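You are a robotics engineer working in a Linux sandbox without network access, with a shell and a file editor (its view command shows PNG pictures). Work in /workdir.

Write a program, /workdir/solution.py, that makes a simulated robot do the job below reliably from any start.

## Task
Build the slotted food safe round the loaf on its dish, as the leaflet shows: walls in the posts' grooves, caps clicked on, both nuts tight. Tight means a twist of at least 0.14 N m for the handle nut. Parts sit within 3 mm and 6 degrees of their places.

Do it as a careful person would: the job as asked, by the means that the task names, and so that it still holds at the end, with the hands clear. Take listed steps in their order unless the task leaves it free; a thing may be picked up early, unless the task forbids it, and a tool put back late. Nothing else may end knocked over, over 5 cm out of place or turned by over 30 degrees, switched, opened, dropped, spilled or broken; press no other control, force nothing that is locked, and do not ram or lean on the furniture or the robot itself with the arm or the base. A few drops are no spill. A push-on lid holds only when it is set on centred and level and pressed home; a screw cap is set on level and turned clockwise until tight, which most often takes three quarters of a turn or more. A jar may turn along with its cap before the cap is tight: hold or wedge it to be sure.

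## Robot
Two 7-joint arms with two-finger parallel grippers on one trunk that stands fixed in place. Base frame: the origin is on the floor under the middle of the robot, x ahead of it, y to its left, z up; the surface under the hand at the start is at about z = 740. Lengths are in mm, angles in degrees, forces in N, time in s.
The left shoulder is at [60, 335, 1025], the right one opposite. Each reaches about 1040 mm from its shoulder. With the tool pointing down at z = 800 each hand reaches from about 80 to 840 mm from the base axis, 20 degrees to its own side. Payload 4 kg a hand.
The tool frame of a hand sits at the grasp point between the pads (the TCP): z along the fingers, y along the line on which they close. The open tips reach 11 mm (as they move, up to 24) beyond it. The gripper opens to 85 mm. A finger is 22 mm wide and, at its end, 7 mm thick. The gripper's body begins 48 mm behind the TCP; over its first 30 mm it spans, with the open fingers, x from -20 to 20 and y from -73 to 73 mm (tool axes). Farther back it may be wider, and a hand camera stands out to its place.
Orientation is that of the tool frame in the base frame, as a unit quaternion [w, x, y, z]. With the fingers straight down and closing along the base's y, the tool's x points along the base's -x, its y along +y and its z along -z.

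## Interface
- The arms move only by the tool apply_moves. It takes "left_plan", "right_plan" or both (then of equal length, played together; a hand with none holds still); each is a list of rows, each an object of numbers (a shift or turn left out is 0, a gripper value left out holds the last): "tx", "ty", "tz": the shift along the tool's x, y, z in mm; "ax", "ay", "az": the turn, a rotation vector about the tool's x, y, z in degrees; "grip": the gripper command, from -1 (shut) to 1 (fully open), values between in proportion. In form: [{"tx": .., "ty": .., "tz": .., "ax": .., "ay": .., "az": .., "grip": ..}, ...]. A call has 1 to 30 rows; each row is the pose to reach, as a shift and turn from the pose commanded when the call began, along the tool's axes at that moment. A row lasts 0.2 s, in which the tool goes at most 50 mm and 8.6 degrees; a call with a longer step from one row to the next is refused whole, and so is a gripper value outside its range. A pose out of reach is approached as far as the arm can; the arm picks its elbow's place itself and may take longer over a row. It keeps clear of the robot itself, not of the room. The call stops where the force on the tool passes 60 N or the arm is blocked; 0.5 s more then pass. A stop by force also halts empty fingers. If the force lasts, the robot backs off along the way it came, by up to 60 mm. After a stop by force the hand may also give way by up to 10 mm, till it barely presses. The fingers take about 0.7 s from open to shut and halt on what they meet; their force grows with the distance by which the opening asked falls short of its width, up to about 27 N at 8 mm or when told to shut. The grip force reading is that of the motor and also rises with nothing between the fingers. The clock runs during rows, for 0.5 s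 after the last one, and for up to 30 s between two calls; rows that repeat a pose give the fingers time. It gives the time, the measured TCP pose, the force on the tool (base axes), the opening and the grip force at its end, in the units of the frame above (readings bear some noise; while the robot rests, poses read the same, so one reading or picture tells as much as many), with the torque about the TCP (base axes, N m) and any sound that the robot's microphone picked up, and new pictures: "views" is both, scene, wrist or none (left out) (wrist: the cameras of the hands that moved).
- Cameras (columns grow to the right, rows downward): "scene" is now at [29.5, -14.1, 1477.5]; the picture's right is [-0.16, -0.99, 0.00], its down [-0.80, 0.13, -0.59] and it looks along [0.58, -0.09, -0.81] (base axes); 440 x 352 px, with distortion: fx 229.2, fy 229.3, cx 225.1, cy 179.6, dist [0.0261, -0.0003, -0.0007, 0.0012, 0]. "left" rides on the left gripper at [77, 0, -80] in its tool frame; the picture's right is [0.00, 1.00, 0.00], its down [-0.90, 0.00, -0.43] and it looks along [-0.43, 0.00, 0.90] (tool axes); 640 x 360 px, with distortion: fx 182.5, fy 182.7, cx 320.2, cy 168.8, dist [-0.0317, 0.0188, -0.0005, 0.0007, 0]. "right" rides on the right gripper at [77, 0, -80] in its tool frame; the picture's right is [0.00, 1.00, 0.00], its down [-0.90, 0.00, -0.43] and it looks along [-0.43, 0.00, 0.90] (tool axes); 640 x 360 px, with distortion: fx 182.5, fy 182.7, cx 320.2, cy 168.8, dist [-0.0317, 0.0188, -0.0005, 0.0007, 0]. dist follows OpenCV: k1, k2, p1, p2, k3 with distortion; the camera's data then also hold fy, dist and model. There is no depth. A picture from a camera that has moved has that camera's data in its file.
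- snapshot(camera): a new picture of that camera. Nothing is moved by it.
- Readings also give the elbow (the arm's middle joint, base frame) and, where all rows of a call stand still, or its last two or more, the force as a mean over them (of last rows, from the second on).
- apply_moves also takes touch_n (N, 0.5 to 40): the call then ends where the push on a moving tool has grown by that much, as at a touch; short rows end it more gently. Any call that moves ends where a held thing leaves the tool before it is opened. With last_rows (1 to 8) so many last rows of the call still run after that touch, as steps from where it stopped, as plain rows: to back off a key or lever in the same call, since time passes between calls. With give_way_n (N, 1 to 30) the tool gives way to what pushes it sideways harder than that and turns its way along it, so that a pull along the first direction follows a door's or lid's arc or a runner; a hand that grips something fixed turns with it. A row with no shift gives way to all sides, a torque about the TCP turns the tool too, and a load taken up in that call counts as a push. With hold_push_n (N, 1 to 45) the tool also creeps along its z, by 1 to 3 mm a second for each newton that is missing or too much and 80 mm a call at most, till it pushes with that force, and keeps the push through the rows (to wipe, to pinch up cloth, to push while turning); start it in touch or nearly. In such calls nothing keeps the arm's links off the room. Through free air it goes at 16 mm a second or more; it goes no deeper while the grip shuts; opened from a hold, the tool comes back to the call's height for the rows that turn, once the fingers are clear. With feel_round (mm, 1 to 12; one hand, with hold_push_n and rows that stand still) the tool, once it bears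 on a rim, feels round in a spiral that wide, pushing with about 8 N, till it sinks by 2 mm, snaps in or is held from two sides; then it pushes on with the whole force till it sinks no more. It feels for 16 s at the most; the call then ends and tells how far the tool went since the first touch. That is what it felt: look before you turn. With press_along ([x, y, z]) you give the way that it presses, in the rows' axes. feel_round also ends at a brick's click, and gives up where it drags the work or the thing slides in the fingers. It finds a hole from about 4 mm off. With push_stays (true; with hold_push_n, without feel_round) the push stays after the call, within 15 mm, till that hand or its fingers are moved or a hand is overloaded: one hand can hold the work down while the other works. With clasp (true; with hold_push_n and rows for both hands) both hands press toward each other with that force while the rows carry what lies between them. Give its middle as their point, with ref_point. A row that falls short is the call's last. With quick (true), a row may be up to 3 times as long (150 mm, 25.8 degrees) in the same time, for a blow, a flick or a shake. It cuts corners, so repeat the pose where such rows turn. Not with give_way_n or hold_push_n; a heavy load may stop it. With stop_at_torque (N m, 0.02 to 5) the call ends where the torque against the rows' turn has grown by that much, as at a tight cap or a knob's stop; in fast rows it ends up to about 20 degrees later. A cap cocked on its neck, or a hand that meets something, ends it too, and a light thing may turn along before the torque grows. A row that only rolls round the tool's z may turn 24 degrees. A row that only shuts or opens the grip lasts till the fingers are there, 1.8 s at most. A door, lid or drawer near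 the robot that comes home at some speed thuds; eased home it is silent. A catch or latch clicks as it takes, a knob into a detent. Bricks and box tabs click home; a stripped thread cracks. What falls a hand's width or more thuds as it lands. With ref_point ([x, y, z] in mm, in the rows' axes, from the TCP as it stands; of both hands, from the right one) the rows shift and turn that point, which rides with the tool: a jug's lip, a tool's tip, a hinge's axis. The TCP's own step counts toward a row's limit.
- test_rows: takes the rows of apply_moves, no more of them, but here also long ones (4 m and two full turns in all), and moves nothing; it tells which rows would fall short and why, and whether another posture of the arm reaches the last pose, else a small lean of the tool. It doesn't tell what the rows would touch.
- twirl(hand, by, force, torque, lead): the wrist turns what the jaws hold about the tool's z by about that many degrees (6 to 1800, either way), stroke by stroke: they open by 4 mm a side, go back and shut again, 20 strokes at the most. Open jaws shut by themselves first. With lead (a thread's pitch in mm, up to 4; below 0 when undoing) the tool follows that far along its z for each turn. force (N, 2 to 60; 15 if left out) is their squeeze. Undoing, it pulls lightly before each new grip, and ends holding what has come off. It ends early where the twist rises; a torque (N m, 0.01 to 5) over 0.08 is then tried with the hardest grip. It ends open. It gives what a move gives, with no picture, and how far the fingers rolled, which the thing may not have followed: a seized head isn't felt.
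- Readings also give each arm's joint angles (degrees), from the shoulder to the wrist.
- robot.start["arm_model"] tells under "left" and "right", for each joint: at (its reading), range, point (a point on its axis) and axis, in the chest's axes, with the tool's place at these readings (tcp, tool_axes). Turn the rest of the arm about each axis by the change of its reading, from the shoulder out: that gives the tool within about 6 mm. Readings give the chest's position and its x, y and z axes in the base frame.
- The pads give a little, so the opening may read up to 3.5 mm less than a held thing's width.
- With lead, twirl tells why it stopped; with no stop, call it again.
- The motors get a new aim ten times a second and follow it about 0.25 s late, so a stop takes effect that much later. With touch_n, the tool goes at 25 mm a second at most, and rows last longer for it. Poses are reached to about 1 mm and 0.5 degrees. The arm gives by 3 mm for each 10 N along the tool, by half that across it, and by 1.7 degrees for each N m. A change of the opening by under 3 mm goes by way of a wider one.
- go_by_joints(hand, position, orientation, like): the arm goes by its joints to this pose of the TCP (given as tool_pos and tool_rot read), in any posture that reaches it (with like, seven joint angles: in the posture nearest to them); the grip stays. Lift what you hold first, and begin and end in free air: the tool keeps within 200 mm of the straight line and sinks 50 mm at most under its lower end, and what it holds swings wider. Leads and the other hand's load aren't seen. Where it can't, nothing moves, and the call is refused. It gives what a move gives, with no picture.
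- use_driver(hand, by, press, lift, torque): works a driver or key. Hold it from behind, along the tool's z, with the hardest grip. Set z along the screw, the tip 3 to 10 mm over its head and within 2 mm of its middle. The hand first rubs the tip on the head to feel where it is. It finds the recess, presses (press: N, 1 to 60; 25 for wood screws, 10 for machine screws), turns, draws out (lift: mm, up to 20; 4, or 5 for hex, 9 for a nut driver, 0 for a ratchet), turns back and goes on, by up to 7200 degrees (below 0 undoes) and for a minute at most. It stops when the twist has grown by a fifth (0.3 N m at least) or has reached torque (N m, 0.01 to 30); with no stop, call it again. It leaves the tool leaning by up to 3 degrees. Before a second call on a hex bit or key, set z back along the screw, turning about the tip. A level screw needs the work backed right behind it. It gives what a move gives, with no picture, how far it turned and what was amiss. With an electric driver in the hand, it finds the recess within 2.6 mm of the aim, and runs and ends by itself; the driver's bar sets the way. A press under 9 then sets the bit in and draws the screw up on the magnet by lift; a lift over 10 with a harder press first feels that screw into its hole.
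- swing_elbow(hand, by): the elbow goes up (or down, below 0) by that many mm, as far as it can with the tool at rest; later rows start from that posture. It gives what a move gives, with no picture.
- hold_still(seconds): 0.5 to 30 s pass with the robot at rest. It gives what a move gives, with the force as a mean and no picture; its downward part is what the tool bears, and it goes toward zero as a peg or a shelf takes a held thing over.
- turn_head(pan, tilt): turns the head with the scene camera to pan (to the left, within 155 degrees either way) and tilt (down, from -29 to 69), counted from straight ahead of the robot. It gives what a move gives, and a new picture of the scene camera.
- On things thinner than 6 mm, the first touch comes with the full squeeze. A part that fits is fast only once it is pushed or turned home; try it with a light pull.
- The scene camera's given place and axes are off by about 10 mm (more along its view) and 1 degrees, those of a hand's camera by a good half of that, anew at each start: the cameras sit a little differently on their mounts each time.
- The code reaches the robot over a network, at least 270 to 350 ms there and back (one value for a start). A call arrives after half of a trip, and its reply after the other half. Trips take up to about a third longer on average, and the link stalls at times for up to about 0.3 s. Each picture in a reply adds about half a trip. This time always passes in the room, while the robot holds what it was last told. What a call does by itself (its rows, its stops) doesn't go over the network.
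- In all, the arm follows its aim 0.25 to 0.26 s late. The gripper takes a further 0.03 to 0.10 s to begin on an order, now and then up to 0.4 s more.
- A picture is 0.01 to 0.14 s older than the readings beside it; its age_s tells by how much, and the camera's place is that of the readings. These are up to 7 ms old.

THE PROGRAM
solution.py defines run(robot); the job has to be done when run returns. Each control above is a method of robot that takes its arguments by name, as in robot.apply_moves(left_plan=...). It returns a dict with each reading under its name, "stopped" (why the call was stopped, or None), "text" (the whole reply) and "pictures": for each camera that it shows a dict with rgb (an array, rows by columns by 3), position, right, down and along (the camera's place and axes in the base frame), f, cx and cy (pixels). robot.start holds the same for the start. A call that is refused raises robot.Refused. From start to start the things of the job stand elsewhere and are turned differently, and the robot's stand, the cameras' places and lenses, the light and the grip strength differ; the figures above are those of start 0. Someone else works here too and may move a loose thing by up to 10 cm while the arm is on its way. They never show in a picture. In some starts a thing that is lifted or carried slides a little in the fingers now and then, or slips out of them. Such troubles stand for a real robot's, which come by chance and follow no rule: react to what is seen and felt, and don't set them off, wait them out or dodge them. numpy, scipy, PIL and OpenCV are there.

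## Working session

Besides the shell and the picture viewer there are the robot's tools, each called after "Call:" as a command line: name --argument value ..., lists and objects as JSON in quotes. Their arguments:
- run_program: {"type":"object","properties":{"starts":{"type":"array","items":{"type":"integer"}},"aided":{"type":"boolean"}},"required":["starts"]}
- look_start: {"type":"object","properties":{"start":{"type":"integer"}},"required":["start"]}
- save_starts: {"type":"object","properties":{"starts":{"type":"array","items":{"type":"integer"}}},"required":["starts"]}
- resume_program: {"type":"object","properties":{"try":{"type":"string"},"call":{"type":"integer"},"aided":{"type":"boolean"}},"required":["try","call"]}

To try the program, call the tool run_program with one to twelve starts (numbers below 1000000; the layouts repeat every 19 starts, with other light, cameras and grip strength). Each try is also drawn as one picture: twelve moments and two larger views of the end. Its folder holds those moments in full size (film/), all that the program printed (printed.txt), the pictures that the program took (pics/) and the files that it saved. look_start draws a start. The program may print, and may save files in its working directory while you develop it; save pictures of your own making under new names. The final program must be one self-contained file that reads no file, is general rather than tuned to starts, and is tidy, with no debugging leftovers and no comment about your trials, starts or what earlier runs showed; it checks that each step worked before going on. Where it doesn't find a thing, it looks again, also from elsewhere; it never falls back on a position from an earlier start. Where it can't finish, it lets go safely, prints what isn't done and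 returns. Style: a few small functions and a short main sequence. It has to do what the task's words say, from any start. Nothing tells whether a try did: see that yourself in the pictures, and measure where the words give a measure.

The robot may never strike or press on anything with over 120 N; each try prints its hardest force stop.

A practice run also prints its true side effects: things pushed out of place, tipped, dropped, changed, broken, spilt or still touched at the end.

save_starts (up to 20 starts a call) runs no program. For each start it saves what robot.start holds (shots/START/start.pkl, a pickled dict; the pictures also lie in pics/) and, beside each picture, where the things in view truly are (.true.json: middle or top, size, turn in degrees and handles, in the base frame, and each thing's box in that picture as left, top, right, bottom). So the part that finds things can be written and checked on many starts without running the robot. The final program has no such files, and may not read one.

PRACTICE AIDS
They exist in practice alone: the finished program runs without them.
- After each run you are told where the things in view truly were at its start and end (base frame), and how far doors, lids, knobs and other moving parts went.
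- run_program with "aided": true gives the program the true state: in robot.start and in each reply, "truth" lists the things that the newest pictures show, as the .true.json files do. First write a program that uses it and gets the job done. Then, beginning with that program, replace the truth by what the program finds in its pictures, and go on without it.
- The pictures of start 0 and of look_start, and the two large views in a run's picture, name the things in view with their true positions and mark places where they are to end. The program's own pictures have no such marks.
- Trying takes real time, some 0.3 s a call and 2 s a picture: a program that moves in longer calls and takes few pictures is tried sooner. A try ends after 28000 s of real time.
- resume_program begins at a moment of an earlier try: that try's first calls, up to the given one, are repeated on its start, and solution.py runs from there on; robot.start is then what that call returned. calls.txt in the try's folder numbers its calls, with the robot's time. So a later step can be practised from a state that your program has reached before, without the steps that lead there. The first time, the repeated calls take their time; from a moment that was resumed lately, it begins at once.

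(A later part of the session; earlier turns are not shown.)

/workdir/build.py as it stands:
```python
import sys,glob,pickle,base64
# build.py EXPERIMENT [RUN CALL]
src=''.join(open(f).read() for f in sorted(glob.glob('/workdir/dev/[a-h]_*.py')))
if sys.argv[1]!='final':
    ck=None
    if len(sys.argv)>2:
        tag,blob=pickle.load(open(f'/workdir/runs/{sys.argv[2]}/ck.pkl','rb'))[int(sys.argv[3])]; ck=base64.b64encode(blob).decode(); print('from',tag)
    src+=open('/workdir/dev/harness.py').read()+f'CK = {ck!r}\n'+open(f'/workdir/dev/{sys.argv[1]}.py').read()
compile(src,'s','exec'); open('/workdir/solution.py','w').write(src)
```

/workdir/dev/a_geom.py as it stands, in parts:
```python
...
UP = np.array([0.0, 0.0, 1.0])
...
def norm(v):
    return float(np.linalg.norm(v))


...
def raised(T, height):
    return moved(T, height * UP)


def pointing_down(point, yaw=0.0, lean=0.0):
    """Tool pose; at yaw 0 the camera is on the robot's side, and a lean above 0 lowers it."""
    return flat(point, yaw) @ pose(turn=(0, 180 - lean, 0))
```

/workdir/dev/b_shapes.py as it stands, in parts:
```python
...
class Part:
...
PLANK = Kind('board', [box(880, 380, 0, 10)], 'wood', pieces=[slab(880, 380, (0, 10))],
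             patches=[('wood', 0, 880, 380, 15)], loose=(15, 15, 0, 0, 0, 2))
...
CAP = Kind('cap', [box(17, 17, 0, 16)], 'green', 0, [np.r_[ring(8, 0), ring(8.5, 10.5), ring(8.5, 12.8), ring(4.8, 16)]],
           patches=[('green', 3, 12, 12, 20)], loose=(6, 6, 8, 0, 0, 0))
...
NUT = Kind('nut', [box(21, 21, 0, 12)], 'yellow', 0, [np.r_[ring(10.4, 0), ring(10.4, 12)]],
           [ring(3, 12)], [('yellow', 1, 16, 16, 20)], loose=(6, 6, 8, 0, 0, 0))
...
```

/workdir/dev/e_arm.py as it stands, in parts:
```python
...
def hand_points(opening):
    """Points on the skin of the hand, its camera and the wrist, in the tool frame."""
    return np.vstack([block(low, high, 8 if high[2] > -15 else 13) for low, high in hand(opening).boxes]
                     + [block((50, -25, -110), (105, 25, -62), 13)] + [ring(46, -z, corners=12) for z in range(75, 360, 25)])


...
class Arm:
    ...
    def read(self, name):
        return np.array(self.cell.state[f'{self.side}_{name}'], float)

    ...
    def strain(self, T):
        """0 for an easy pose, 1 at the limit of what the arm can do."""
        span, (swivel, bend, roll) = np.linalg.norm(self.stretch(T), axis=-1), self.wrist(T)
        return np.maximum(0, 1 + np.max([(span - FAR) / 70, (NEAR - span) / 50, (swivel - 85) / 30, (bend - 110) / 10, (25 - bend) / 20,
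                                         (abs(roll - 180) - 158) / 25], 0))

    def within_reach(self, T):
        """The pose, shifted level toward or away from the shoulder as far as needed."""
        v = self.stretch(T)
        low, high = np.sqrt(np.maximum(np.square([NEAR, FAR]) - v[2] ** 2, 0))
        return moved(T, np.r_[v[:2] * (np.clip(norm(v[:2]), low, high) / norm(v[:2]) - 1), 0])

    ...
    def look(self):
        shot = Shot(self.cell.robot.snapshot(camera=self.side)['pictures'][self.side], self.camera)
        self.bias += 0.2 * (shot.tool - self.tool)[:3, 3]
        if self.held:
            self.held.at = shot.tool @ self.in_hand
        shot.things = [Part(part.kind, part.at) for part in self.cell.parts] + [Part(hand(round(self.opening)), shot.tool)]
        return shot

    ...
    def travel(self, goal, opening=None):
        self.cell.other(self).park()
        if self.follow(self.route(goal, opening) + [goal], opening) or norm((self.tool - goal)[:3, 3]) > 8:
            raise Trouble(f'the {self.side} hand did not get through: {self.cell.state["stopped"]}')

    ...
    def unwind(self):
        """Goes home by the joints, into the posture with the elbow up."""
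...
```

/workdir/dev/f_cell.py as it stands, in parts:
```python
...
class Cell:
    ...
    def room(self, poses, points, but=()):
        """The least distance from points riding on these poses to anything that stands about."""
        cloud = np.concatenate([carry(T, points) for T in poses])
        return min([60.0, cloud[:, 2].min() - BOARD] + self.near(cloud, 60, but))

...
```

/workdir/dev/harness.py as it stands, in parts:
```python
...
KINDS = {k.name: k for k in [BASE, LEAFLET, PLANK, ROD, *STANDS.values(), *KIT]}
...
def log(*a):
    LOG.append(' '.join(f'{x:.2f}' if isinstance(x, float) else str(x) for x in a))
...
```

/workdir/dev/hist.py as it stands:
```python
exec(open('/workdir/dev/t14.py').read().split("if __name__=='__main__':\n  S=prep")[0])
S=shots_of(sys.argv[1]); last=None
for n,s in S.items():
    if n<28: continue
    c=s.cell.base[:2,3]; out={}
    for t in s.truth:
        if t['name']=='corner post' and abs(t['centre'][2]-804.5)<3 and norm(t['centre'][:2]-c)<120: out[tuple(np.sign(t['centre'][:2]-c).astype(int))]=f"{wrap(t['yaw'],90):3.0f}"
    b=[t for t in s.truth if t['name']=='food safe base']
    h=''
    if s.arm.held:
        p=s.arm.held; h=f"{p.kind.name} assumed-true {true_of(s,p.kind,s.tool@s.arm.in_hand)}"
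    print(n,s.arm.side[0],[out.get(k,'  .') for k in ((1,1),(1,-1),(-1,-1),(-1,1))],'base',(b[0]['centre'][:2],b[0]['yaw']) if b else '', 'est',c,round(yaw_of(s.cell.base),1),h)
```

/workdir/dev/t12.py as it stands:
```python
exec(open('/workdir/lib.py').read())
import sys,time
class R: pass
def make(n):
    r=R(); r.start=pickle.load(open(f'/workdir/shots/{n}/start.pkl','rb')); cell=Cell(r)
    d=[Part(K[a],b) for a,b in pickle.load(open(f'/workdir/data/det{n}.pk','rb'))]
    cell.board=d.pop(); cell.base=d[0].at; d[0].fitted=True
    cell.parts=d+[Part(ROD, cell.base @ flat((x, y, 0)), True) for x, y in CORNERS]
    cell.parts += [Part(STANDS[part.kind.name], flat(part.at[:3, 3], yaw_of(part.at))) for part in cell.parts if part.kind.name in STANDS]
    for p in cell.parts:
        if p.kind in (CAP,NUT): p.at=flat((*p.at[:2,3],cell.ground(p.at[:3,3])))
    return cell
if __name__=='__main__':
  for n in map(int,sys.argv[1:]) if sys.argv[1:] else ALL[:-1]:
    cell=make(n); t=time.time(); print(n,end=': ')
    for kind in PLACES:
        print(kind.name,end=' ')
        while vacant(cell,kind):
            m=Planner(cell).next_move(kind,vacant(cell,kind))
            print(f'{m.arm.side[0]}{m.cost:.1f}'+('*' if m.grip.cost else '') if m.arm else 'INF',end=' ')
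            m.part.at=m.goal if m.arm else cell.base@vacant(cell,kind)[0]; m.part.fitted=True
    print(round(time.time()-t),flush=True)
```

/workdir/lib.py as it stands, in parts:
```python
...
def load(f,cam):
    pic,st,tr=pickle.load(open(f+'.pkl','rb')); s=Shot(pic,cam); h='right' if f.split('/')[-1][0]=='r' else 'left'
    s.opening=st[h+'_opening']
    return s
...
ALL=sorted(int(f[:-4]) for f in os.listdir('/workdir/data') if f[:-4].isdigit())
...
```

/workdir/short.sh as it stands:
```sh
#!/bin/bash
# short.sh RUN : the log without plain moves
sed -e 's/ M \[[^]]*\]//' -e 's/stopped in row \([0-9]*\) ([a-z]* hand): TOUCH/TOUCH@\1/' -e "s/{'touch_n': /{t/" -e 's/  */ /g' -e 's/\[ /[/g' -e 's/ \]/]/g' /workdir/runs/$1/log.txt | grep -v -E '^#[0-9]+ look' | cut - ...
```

```bash
cd /workdir && ./short.sh 014_start14 230 | tail -n +331 | head -150; cat runs/014_start14/printed.txt | tail -30
```

```text
#245 t599 apply l 16 [517.4 -69. 944.1] F [-0.2 1.1 1.2] op 11.60 41.70 
 fit handle share 0.75 shift [-0.34 0.37 -0.09] turn [1.56 0.3 0.04] at [516.85 -67.89 884.57] yaw 89.85
 fit roof share 0.99 shift [1.62 0.25 -0.] turn [0. 0. -0.05] at [520.85 -67.95 847.] yaw -90.12
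#247 t601 apply l 3 [520.8 -66.9 931.9] F [0.5 -0.1 0.4] op 11.60 42.10 
#248 t605 apply l 12 {t6} [520.9 -68.5 908.8] F [1.1 0. 5.7] op 11.60 41.40 
HEIGHT -1.75 off [0.09 -0.92]
#249 t607 apply l 4 [520.1 -68. 951.7] F [-0.7 0.6 -1.] op 25.20 0.10 
 fit roof share 0.99 shift [-0.5 0.32 0.] turn [0. 0. -0.07] at [520.35 -67.63 847.] yaw -90.19
 fit handle share 0.72 shift [0.31 -0.02 -0.45] turn [0.03 -0.09 0.07] at [520.66 -67.64 850.55] yaw 89.87
#251 t609 go_by l [520.3 -67.9 951.3] F [0. 0.1 -0.1] op 25.20 0.10 
== CK 251 handle wall 1080 cpu 30
MOVE nut left 0.78 [528.9 144.47 750. 0. 0. 0.] -> [-62. 0. 107. -0. -0. -165.] grip 0.00
#252 t613 apply l 16 [529.3 144.4 822.2] F [-0.1 -0.5 -0.1] op 33.30 0.00 
 fit nut share 0.70 shift [0.42 -0.14 -0.] turn [0. 0. 0.] at [529.32 144.32 750.] yaw 0.00
#254 t617 apply l 11 {t6} [528.9 143.8 776.8] F [0.1 0.1 -0.5] op 33.30 0.00 
#255 t618 apply l 1 [529. 143.7 777.1] F [-0.5 1.2 -0.8] op 20.30 42.10 
#256 t620 apply l 3 [529.6 143.7 817.1] F [0.4 -0.7 1.] op 20.30 42.30 
#257 t625 apply l 20 [520.2 -4.9 909.5] F [0.1 0. 0.4] op 20.30 41.70 
 fit nut share 0.80 shift [-0.11 0.22 0.1] turn [-0.84 0.03 0.01] at [519.8 -4.75 882.42] yaw 104.63
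 fit roof share 0.86 shift [0.21 -0.39 0.] turn [0. 0. 0.31] at [520.56 -68.01 847.] yaw -89.88
#259 t627 apply l 3 [520.8 -7.4 900.4] F [-0.5 0.1 0.2] op 20.30 42.20 
#260 t630 apply l 11 {t6} [519.8 -7.3 889.9] F [-0.1 -0.1 -0.2] op 20.30 41.60 TOUCH@9
HEIGHT 5.89 off [-0.67 -0.37]
== CK 260 nut on wall 1117 cpu 31
#262 t632 apply l 3 [520.5 -7.9 890.2] F [-0.1 0.2 0.1] op 28.70 0.00 
#263 t633 apply l 1 [520.6 -7.7 889.9] F [-0.1 -0.3 0.2] op 20.40 41.60 
#264 t636 apply l 8 {'hold_push_n': 4, 'stop_at_torque': 0.17} [520.2 -8. 889.7] F [-1.7 0.8 3.6] op 20.40 41.70 
STROKE 0 40.32 [-0.26 -1.11 5.66]
#266 t640 apply l 5 [521. -7.8 887.1] F [-0.7 0.7 0.2] op 29.40 0.00 
#267 t641 apply l 1 [520.9 -7.6 886.7] F [-0.8 -1.2 -0.4] op 21.30 41.30 
#268 t644 apply l 8 {'hold_push_n': 4, 'stop_at_torque': 0.17} [520.9 -7.6 886.3] F [-0.5 -0.4 2.9] op 21.30 41.80 
STROKE 1 39.96 [0.44 -0.78 2.27]
#269 t646 apply l 5 [520.2 -8.2 883.3] F [0. -0.1 0.1] op 29.60 0.10 
#270 t648 apply l 1 [520.4 -7.9 883.3] F [0.2 -0.3 -0.2] op 21.70 41.70 
#271 t651 apply l 8 {'hold_push_n': 4, 'stop_at_torque': 0.17} [520.5 -7.9 882.9] F [0.1 0.8 2.4] op 21.70 41.50 
STROKE 2 40.06 [0.04 -1.08 -1.13]
#272 t653 apply l 5 [520.5 -7.8 880.7] F [-0.3 -0.4 1.] op 29.30 0.10 
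#273 t655 apply l 1 [520.5 -7.7 881.2] F [-0.4 -0.1 1.6] op 21.60 41.80 
#274 t658 apply l 8 {'hold_push_n': 4, 'stop_at_torque': 0.17} [520.6 -7.5 881.] F [-0.4 0.2 0.6] op 21.60 42.30 stopped in row 8 (left hand): the torque grew by the amount asked; the commanded pose is now the measured one
STROKE 3 25.28 [0.14 -0.68 -3.03]
#276 t660 apply l 4 [520.7 -6.9 927.2] F [-0.6 0.4 0.3] op 33.20 0.10 
 fit roof share 0.96 shift [0.01 -1.47 -0.] turn [0. 0. -0.] at [520.58 -69.48 847.] yaw -89.88
 fit nut share 0.75 shift [-0.11 -0.12 3.56] turn [-0.02 -0.02 -0.] at [520.34 -7.6 860.56] yaw 105.12
#278 t662 go_by l [520.8 -6.9 927.7] F [0.7 -0.2 -0.3] op 33.20 0.00 
== CK 278 nut wall 1209 cpu 31
MOVE nut right 0.73 [347.67 160.24 750. 0. 0. 0.] -> [62. 0. 107. 0. 0. 180.] grip 0.00
#279 t668 apply l 24 [331.5 599.4 1030.7] F [-1.4 1.4 -0.1] op 33.20 0.20 
#280 t675 apply r 28 [347.2 159.7 821.1] F [-0.5 0.1 0.5] op 33.80 0.00 
 fit nut share 0.66 shift [-0.15 0.78 0.01] turn [0. 0. 0.] at [347.52 161.03 750.01] yaw 0.00
#282 t678 apply r 10 {t6} [347.2 160.7 776.3] F [0.4 -0.1 -0.3] op 33.80 0.20 
#283 t680 apply r 1 [347.2 160.8 776.5] F [-0.2 -0.8 0.8] op 21.80 42.30 
#284 t681 apply r 3 [346.4 161.1 817.2] F [-0.6 0.5 0.6] op 21.80 42.10 
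#285 t686 apply r 20 [521. -132.9 909.3] F [-0.5 -0.8 0.4] op 21.80 41.90 
 fit nut share 0.81 shift [0.01 -0.11 -0.33] turn [-0.57 -0.02 0.] at [520.62 -132.04 882.83] yaw 90.15
 fit roof share 1.00 shift [-0.53 0.24 -0.] turn [0. 0. 0.04] at [520.05 -69.24 847.] yaw -89.84
#287 t688 apply r 3 [521.4 -131.8 899.2] F [0.6 -0.8 0.1] op 21.80 41.40 
#288 t691 apply r 10 {t6} [520.9 -132.9 889.3] F [0. 0.9 1.6] op 21.80 42.50 TOUCH@8
HEIGHT 5.55 off [0.4 -0.52]
== CK 288 nut on wall 1241 cpu 32
#290 t693 apply r 3 [521.5 -132.5 890.1] F [0.2 0. 1.1] op 28.70 0.10 
#291 t695 apply r 1 [521.6 -132.4 889.7] F [-0.5 -0.8 0.5] op 21.80 41.50 
#292 t702 twirl r {'by': 80, 'force': 30, 'torque': 0.17, 'lead': 1.5} [520.9 -132.2 889.2] F [0.4 0.3 0.5] op 32.40 0.10 fingers rolled=80.0 strokes=2
 TEXT fingers rolled: 80.0 | strokes: 2
STROKE 0 39.85 [0.41 0.15 5.48]
#294 t705 apply r 5 [521.3 -132. 888.8] F [0.2 0.1 0.2] op 28.70 0.20 
#295 t713 twirl r {'by': 80, 'force': 30, 'torque': 0.17, 'lead': 1.5} [520.9 -132.1 888.6] F [-0.1 0.5 0.2] op 32.40 0.10 fingers rolled=80.0 strokes=2
 TEXT fingers rolled: 80.0 | strokes: 2
STROKE 1 40.10 [0.37 0.25 4.85]
#296 t715 apply r 5 [521.1 -132.1 889.] F [0.2 0.2 0.] op 28.60 0.00 
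#297 t722 twirl r {'by': 80, 'force': 30, 'torque': 0.17, 'lead': 1.5} [521.1 -131.7 888.5] F [-0.2 -0.2 -1.4] op 31.60 0.00 fingers rolled=80.0 strokes=2
 TEXT fingers rolled: 80.0 | strokes: 2
STROKE 2 40.10 [0.57 0.65 4.75]
#298 t724 apply r 5 [521.3 -132.5 888.1] F [-0.5 -0.2 -0.3] op 29.00 0.00 
#299 t732 twirl r {'by': 80, 'force': 30, 'torque': 0.17, 'lead': 1.5} [520.8 -131.6 887.6] F [-0.2 0. 0.7] op 32.60 0.00 fingers rolled=80.0 strokes=2
 TEXT fingers rolled: 80.0 | strokes: 2
STROKE 3 40.00 [0.27 0.75 3.85]
#300 t734 apply r 5 [520.1 -131.7 887.4] F [0.1 0.3 -0.1] op 28.60 0.10 
#301 t742 twirl r {'by': 80, 'force': 30, 'torque': 0.17, 'lead': 1.5} [520.4 -131.5 888.4] F [-0.7 -0.5 0.9] op 32.80 0.10 fingers rolled=80.0 strokes=2
 TEXT fingers rolled: 80.0 | strokes: 2
STROKE 4 40.00 [-0.13 0.85 4.65]
#303 t745 apply r 5 [520.7 -132. 888.4] F [0.1 0.5 -0.1] op 29.00 0.10 
#304 t752 twirl r {'by': 80, 'force': 30, 'torque': 0.17, 'lead': 1.5} [520.2 -131.7 887.9] F [1.1 -0.6 0.5] op 32.40 0.00 fingers rolled=80.0 strokes=2
 TEXT fingers rolled: 80.0 | strokes: 2
STROKE 5 40.00 [-0.32 0.65 4.12]
#305 t755 apply r 5 [520. -132.2 887.9] F [-0.4 -0.4 -1.1] op 28.50 0.10 
#306 t762 twirl r {'by': 80, 'force': 30, 'torque': 0.17, 'lead': 1.5} [520.4 -132. 887.7] F [0.1 -0.6 -0.5] op 32.20 0.00 fingers rolled=80.0 strokes=2
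 TEXT fingers rolled: 80.0 | strokes: 2
STROKE 6 40.00 [-0.12 0.35 3.92]
#307 t764 apply r 5 [520.4 -132.8 887.6] F [0. 0. 1.2] op 28.30 0.10 
#308 t772 twirl r {'by': 80, 'force': 30, 'torque': 0.17, 'lead': 1.5} [520.3 -132.4 887.4] F [-0.1 -0.6 0.4] op 32.60 0.10 fingers rolled=80.0 strokes=2
 TEXT fingers rolled: 80.0 | strokes: 2
STROKE 7 40.11 [-0.22 -0.05 3.62]
#309 t774 apply r 5 [520.6 -131.6 887.8] F [0.1 -0.1 -0.2] op 29.00 0.10 
#310 t782 twirl r {'by': 80, 'force': 30, 'torque': 0.17, 'lead': 1.5} [520.5 -131.8 887.2] F [-0.8 -0.3 0.3] op 33.00 0.00 fingers rolled=80.0 strokes=2
 TEXT fingers rolled: 80.0 | strokes: 2
STROKE 8 39.85 [-0.02 0.55 3.42]
#312 t785 apply r 5 [520.4 -132.3 886.9] F [-0.6 0.5 0.4] op 28.80 0.00 
#313 t792 twirl r {'by': 80, 'force': 30, 'torque': 0.17, 'lead': 1.5} [520.2 -132.1 887.] F [-0.8 0. 0.5] op 32.20 0.00 fingers rolled=80.0 strokes=2
 TEXT fingers rolled: 80.0 | strokes: 2
STROKE 9 40.26 [-0.3 0.21 3.19]
#314 t795 apply r 5 [520.7 -131.9 886.9] F [-0.2 0.2 -0.5] op 29.60 0.20 
#315 t802 twirl r {'by': 80, 'force': 30, 'torque': 0.17, 'lead': 1.5} [520.7 -131.9 886.5] F [-1.2 0.1 0.9] op 31.20 0.10 fingers rolled=80.0 strokes=2
 TEXT fingers rolled: 80.0 | strokes: 2
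STROKE 10 39.59 [0.2 0.41 2.69]
#316 t805 apply r 5 [520.9 -132.1 886.4] F [-0.7 0.5 0.2] op 28.90 0.10 
#317 t812 twirl r {'by': 80, 'force': 30, 'torque': 0.17, 'lead': 1.5} [520.8 -132.1 886.1] F [0.2 -0.3 -0.1] op 32.10 0.00 fingers rolled=80.0 strokes=2
 TEXT fingers rolled: 80.0 | strokes: 2
STROKE 11 40.11 [0.3 0.21 2.29]
#318 t814 apply r 5 [520.7 -131.8 886.5] F [-0.6 -0.1 0.] op 29.10 0.00 
#319 t821 twirl r {'by': 80, 'force': 30, 'torque': 0.17, 'lead': 1.5} [520.7 -132.1 886.1] F [-0.5 -0.3 -0.6] op 33.00 0.00 fingers rolled=80.0 strokes=2
 TEXT fingers rolled: 80.0 | strokes: 2
STROKE 12 40.21 [0.2 0.21 2.29]
#321 t824 apply r 5 [520.5 -131.7 885.6] F [0.2 0. 0.] op 28.70 0.10 
#322 t832 twirl r {'by': 80, 'force': 30, 'torque': 0.17, 'lead': 1.5} [520.8 -132.2 885.9] F [0. -1.6 -0.2] op 32.40 0.00 fingers rolled=80.0 strokes=2
 TEXT fingers rolled: 80.0 | strokes: 2
STROKE 13 40.10 [0.27 0.09 2.07]
#323 t834 apply r 5 [521. -132.1 885.6] F [-0.5 -0.1 -0.1] op 28.40 0.00 
#325 t837 apply r 4 [521.2 -132.3 930.8] F [1.1 0.6 -0.3] op 33.70 0.00 
 fit roof share 0.86 shift [0.75 -0.38 -0.] turn [0. 0. -0.33] at [520.8 -69.62 847.] yaw -90.17
 fit nut share 0.85 shift [0.13 -0.1 2.18] turn [0.03 -0. -0.] at [520.75 -131.72 859.18] yaw 89.83
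#327 t838 go_by r [521.2 -132.3 930.9] F [0. 0.2 -0.6] op 33.70 0.00 
== CK 327 nut wall 1619 cpu 32
== CK 327 end wall 1619 cpu 32
```

View /workdir/runs/014_start14/film.png

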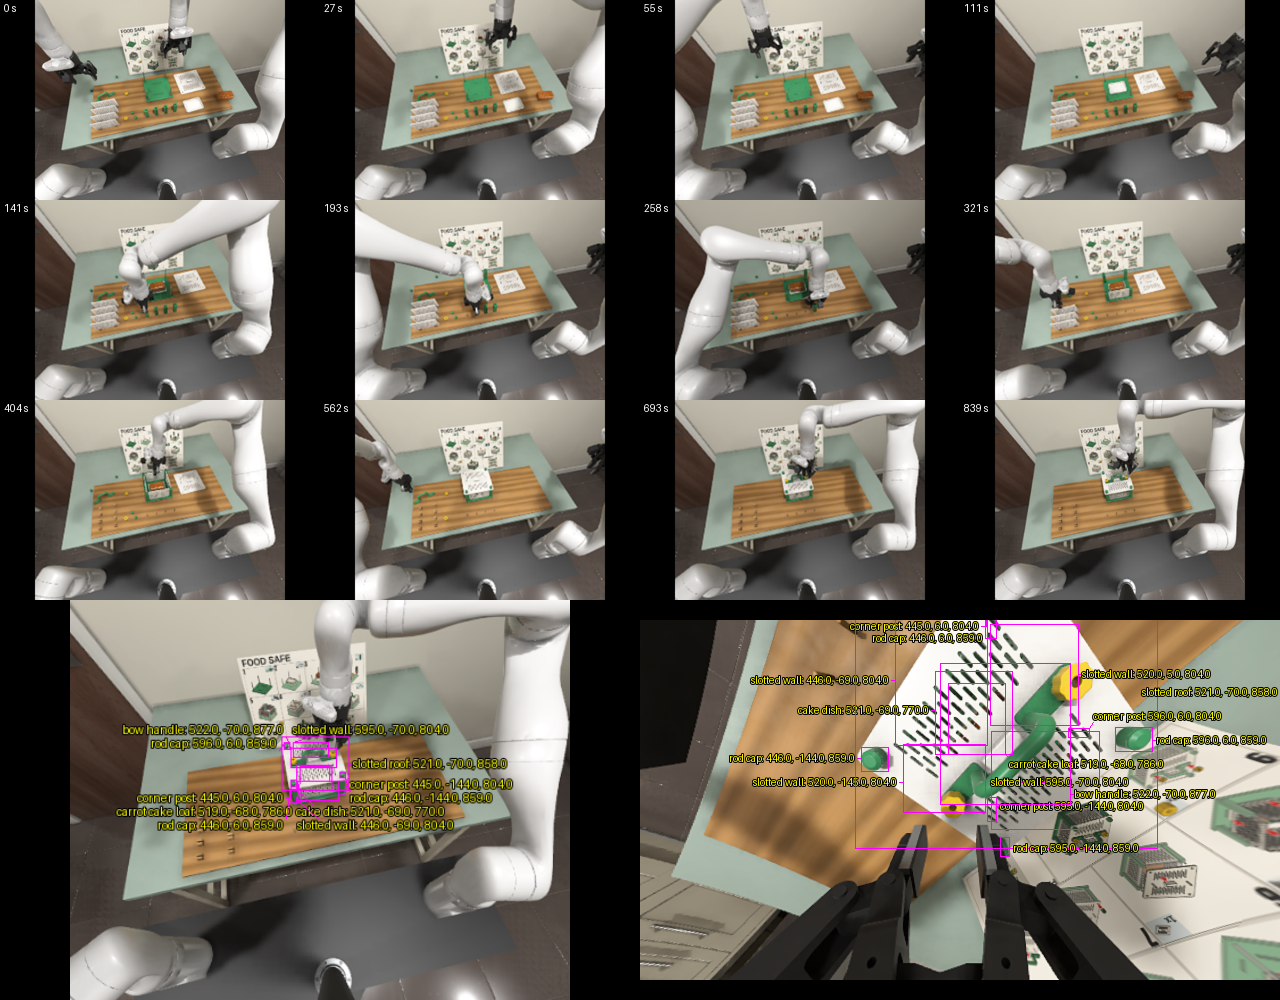

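```bash
cd /workdir && ls data | tr '\n' ' '; python3 dev/hist.py 014_start14 | cut -c1-170 | sed -n '5,60p'; cat > dev/t16.py <<'E'
exec(open('/workdir/dev/t12.py').read().split("if __name__")[0])
for n in ALL:
    try: c=make(n)
    except Exception as e: print(n,e); continue
    print(n,n%19,[(p.kind.name,tuple(p.at[:3,3].round().astype(int).tolist())) for p in c.parts if p.kind is NUT or (p.kind is CAP and p.at[2,3]<745)])
E
python3 dev/t16.py
```

```text
0.pkl 1.pkl 10.pkl 11.pkl 12.pkl 14.pkl 15.pkl 16.pkl 17.pkl 18.pkl 2.pkl 3.pkl 32.pkl 4.pkl 42.pkl 5.pkl 6.pkl 7.pkl 8.pkl 9.pkl cal.pk det0.pk det1.pk det10.pk det11.pk det12.pk det14.pk det15.pk det16.pk det17.pk det18.pk det2.pk det3.pk det32.pk det4.pk det42.pk det5.pk det6.pk det7.pk det8.pk det9.pk 49 r ['  .', '  .', '  .', '  .'] base  est [521.91 -70.25] -89.9 loaf assumed-true [ 0.1 -0.7  1.1 -0.6  0.2  1. ]
53 r ['  .', '  .', '  .', '  .'] base  est [521.85 -70.21] -89.9 
56 r ['  .', '  .', '  .', '  .'] base  est [521.84 -69.05] -90.1 
62 r ['  .', '  .', '  .', '  .'] base  est [521.84 -69.05] -90.1 post assumed-true [ 0.   0.3 -0.4 -0.1  0.1  0. ]
68 r ['  .', '  0', '  .', '  .'] base  est [521.18 -68.86] -90.2 
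73 l ['  .', '  0', '  .', '  .'] base  est [521.36 -69.21] -90.2 
78 l ['  .', '  0', '  .', '  .'] base  est [521.36 -69.21] -90.2 post assumed-true [-0.2  0.6 -0.4 -0.1  0.2  0. ]
82 l ['  .', '  0', '  .', '  1'] base  est [522.21 -69.07] -89.8 
85 l ['  .', '  0', '  .', '  1'] base  est [521.77 -68.11] -90.2 
90 l ['  .', '  0', '  .', '  1'] base  est [521.77 -68.11] -90.2 post assumed-true [ 0.1 -0.5  0.  -0.1  0.   0. ]
96 l ['  .', '  0', '  0', '  0'] base  est [520.64 -69.84] -90.1 
99 l ['  .', '  0', '  0', '  0'] base  est [520.35 -69.34] -90.5 
105 l ['  .', '  0', '  0', '  0'] base  est [520.35 -69.34] -90.5 post assumed-true [ 0.3  0.2  0.  -0.2  0.4  0. ]
111 l ['  0', '  0', '  0', '  0'] base  est [520.1  -68.36] -90.3 
114 l ['  0', '  0', '  0', '  0'] base  est [520.71 -67.8 ] -90.3 
119 l ['  0', '  0', '  0', '  0'] base  est [520.71 -67.8 ] -90.3 wall assumed-true [ 0.5  0.2 -0.6 -0.5  0.2  0. ]
123 l ['  0', '  0', ' -4', '  2'] base  est [521.3  -68.76] -90.5 
126 l ['  0', '  0', ' -4', '  2'] base  est [521.04 -68.43] -90.6 
131 l ['  0', '  0', ' -4', '  2'] base  est [521.04 -68.43] -90.6 wall assumed-true [ 0.6  0.2 -0.1 -0.5  0.3  0. ]
135 l ['  0', '  8', ' -9', '  2'] base  est [520.35 -69.39] -90.5 
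139 r ['  0', '  8', ' -9', '  2'] base  est [520.57 -69.24] -90.5 
144 r ['  0', '  8', ' -9', '  2'] base  est [520.57 -69.24] -90.5 wall assumed-true [-0.3  0.3  0.5 -0.3  0.3  0. ]
148 r ['  8', '  8', ' -8', '  0'] base  est [519.81 -69.24] -90.5 
151 r ['  8', '  8', ' -8', '  0'] base  est [520.01 -68.31] -90.4 
156 r ['  8', '  8', ' -8', '  0'] base  est [520.01 -68.31] -90.4 wall assumed-true [-0.9  1.2 -0.7 -0.3  0.2  0. ]
160 r ['  2', '  1', ' -8', '  0'] base  est [519.22 -67.97] -90.4 
164 r ['  2', '  1', ' -8', '  0'] base  est [520.73 -68.12] -90.2 
170 r ['  2', '  1', ' -8', '  0'] base  est [520.73 -68.12] -90.2 roof assumed-true [-0.7  0.7  0.2 -0.3  0.1  0. ]
174 r ['  2', '  1', ' -8', '  0'] base  est [520.73 -68.12] -90.2 
177 r ['  2', '  1', ' -8', '  0'] base  est [520.98 -67.9 ] -90.4 
182 r ['  2', '  1', ' -8', '  0'] base  est [520.98 -67.9 ] -90.4 cap assumed-true [-0.4  0.9  0.3  0.   0.1  0. ]
190 r ['  2', '  1', ' -8', '  0'] base  est [520.01 -67.34] -90.5 
193 r ['  2', '  1', ' -8', '  0'] base  est [519.33 -67.23] -90.4 
198 r ['  2', '  1', ' -8', '  0'] base  est [519.33 -67.23] -90.4 cap assumed-true [0.4 0.1 0.4 0.  0.5 1. ]
206 r ['  2', '  1', ' -8', '  0'] base  est [520.78 -67.91] -90.2 
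210 l ['  2', '  1', ' -8', '  0'] base  est [520.71 -67.75] -90.2 
215 l ['  2', '  1', ' -8', '  0'] base  est [520.71 -67.75] -90.2 cap assumed-true [-0.  -0.3 -0.1  0.   0.2  0. ]
223 l ['  2', '  1', ' -8', '  0'] base  est [521.09 -67.73] -90.2 
226 l ['  2', '  1', ' -8', '  0'] base  est [520.75 -67.84] -90.3 
231 l ['  2', '  1', ' -8', '  0'] base  est [520.75 -67.84] -90.3 cap assumed-true [-0.4 -0.3  0.4  0.   0.3  0. ]
238 l ['  2', '  1', ' -8', '  0'] base  est [519.44 -68.12] -90.1 
241 l ['  2', '  1', ' -8', '  0'] base  est [519.23 -68.2 ] -90.1 
246 l ['  2', '  1', ' -8', '  0'] base  est [519.23 -68.2 ] -90.1 handle assumed-true [ 0.3 -0.1 -1.8 -0.2  0.4  1. ]
250 l ['  2', '  1', ' -8', '  0'] base  est [520.85 -67.95] -90.1 
253 l ['  2', '  1', ' -8', '  0'] base  est [520.35 -67.63] -90.2 
258 l ['  2', '  1', ' -8', '  0'] base  est [520.35 -67.63] -90.2 nut assumed-true [-0.1  0.  -0.7  0.   0.3  0. ]
261 l ['  2', '  1', ' -8', '  0'] base  est [520.56 -68.01] -89.9 nut assumed-true None
265 l ['  2', '  1', ' -8', ' -1'] base  est [520.56 -68.01] -89.9 nut assumed-true None
275 l ['  2', '  1', ' -8', ' -1'] base  est [520.56 -68.01] -89.9 nut assumed-true None
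277 l ['  2', '  1', ' -8', ' -1'] base  est [520.56 -68.01] -89.9 
281 r ['  2', '  1', ' -8', ' -1'] base  est [520.58 -69.48] -89.9 
286 r ['  2', '  1', ' -8', ' -1'] base  est [520.58 -69.48] -89.9 nut assumed-true None
289 r ['  2', '  1', ' -8', '  0'] base  est [520.05 -69.24] -89.8 nut assumed-true None
293 r ['  2', '  1', ' -8', '  0'] base  est [520.05 -69.24] -89.8 nut assumed-true None
302 r ['  2', '  1', ' -8', '  0'] base  est [520.05 -69.24] -89.8 nut assumed-true None
311 r ['  2', '  1', ' -8', '  0'] base  est [520.05 -69.24] -89.8 nut assumed-true None
0 0 [('nut', (743, 150, 750)), ('nut', (376, -107, 750))]
1 1 [('cap', (693, 320, 740)), ('cap', (422, 388, 740)), ('nut', (737, 265, 740)), ('nut', (480, 201, 750))]
2 2 [('cap', (740, 198, 740)), ('cap', (730, 280, 740)), ('cap', (715, 354, 740)), ('nut', (605, 281, 750)), ('nut', (302, -158, 740))]
3 3 [('nut', (568, 308, 750)), ('nut', (262, 213, 740))]
4 4 [('nut', (212, 175, 740)), ('nut', (355, 61, 750))]
5 5 [('cap', (695, 169, 740)), ('nut', (433, 279, 740)), ('nut', (259, -77, 740))]
6 6 [('cap', (722, 374, 740)), ('cap', (721, 198, 740)), ('cap', (478, 403, 740)), ('nut', (611, 382, 740)), ('nut', (539, 248, 750))]
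7 7 [('nut', (652, 249, 740)), ('nut', (323, 141, 750))]
8 8 [('cap', (764, 223, 740)), ('cap', (719, 395, 740)), ('nut', (462, 197, 750)), ('nut', (349, 212, 750))]
9 9 [('cap', (649, 276, 740)), ('nut', (382, 395, 740)), ('nut', (204, -101, 740))]
10 10 [('cap', (684, 193, 740)), ('cap', (714, 296, 740)), ('cap', (405, 383, 740)), ('nut', (625, 291, 750)), ('nut', (536, 193, 750))]
11 11 [('cap', (694, 266, 740)), ('nut', (680, 289, 740)), ('nut', (275, -122, 750))]
12 12 [('nut', (492, 26, 750)), ('nut', (325, 284, 750))]
14 14 [('cap', (705, 208, 740)), ('cap', (617, 387, 740)), ('nut', (529, 144, 750)), ('nut', (347, 161, 750))]
15 15 [('nut', (777, 281, 740)), ('nut', (327, 154, 750))]
16 16 [('cap', (705, 287, 740)), ('nut', (647, 184, 750)), ('nut', (289, -147, 750))]
17 17 [('cap', (643, 442, 740)), ('nut', (636, -79, 750)), ('nut', (503, 359, 750))]
18 18 [('nut', (214, -88, 740)), ('nut', (680, 173, 740))]
32 13 [('cap', (663, 361, 740)), ('nut', (580, 362, 750)), ('nut', (421, 384, 740))]
42 4 [('nut', (211, 174, 740)), ('nut', (354, 61, 750))]
```

```bash
cd /workdir && cat > dev/mk3.py <<'E'
exec(open('/workdir/dev/t12.py').read().split("if __name__")[0])
import base64
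cal=pickle.load(open('data/cal.pk','rb')); D={}
for n in ALL:
    c=make(n); st=c.robot.start
    D[n]=(list(st['left_tool_pos'])+list(st['right_tool_pos']),[(p.kind.name,p.at,p.fitted) for p in c.parts],c.board.at,c.base,[cal[n,h][1:] for h in ('right','left')])
open('dev/known.txt','w').write('KNOWN=pickle.loads(base64.b64decode(%r))\n'%base64.b64encode(pickle.dumps(D)).decode()+'''
def skip_survey(cell):
    st=cell.robot.start; key=np.r_[st['left_tool_pos'],st['right_tool_pos']]
    n=min(KNOWN,key=lambda n:norm(key-KNOWN[n][0])); _,parts,board,base,cams=KNOWN[n]; log('known',n)
    cell.parts=[Part(KINDS[a],b,c) for a,b,c in parts]; cell.board=Part(PLANK,board); cell.base=base
    for arm,(m,c) in zip(cell.arms,cams): arm.camera.mount,arm.camera.cast=m,c
    for arm in cell.arms[::-1]: arm.unwind()
    return n
''')
E
python3 dev/mk3.py && cat dev/known.txt > dev/x3.py && cat >> dev/x3.py <<'E'
T3={2:[(730,280),(302,-158)],3:[(262,213)],4:[(212,175)],5:[(259,-77)],6:[(478,403),(611,382)],18:[(214,-88)],9:[(204,-101)],32:[(421,384),(580,362)],12:[(492,26),(325,284)]}
def peer(cell,point):
    def stops(arm):
        out=[]
        for yaw in range(0,360,30):
            T=arm.within_reach(pointing_down(point+55*UP,yaw))
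            while cell.room([T],hand_points(34))<15: T=raised(T,15)
            if arm.strain(T)<=1.001: out.append(T)
        return sorted(out,key=arm.twist)
    arm=min(cell.arms,key=lambda a:np.sort([a.strain(pointing_down(point+55*UP,y)) for y in range(0,360,30)])[:8].sum())
    s=stops(arm); log('stops',len(s))
    for T in [s[len(s)//8],s[len(s)//2],s[-1-len(s)//8]]:
        arm.travel(T,34); arm.look()
def experiment(cell):
    n=skip_survey(cell)
    for xy in T3[n]:
        p=min(cell.parts,key=lambda p:norm(p.at[:2,3]-xy)); log('TARGET',p.kind.name,p.at[:3,3])
        peer(cell,p.at[:3,3])
E
python3 build.py x3
```

```text
(no output)
```

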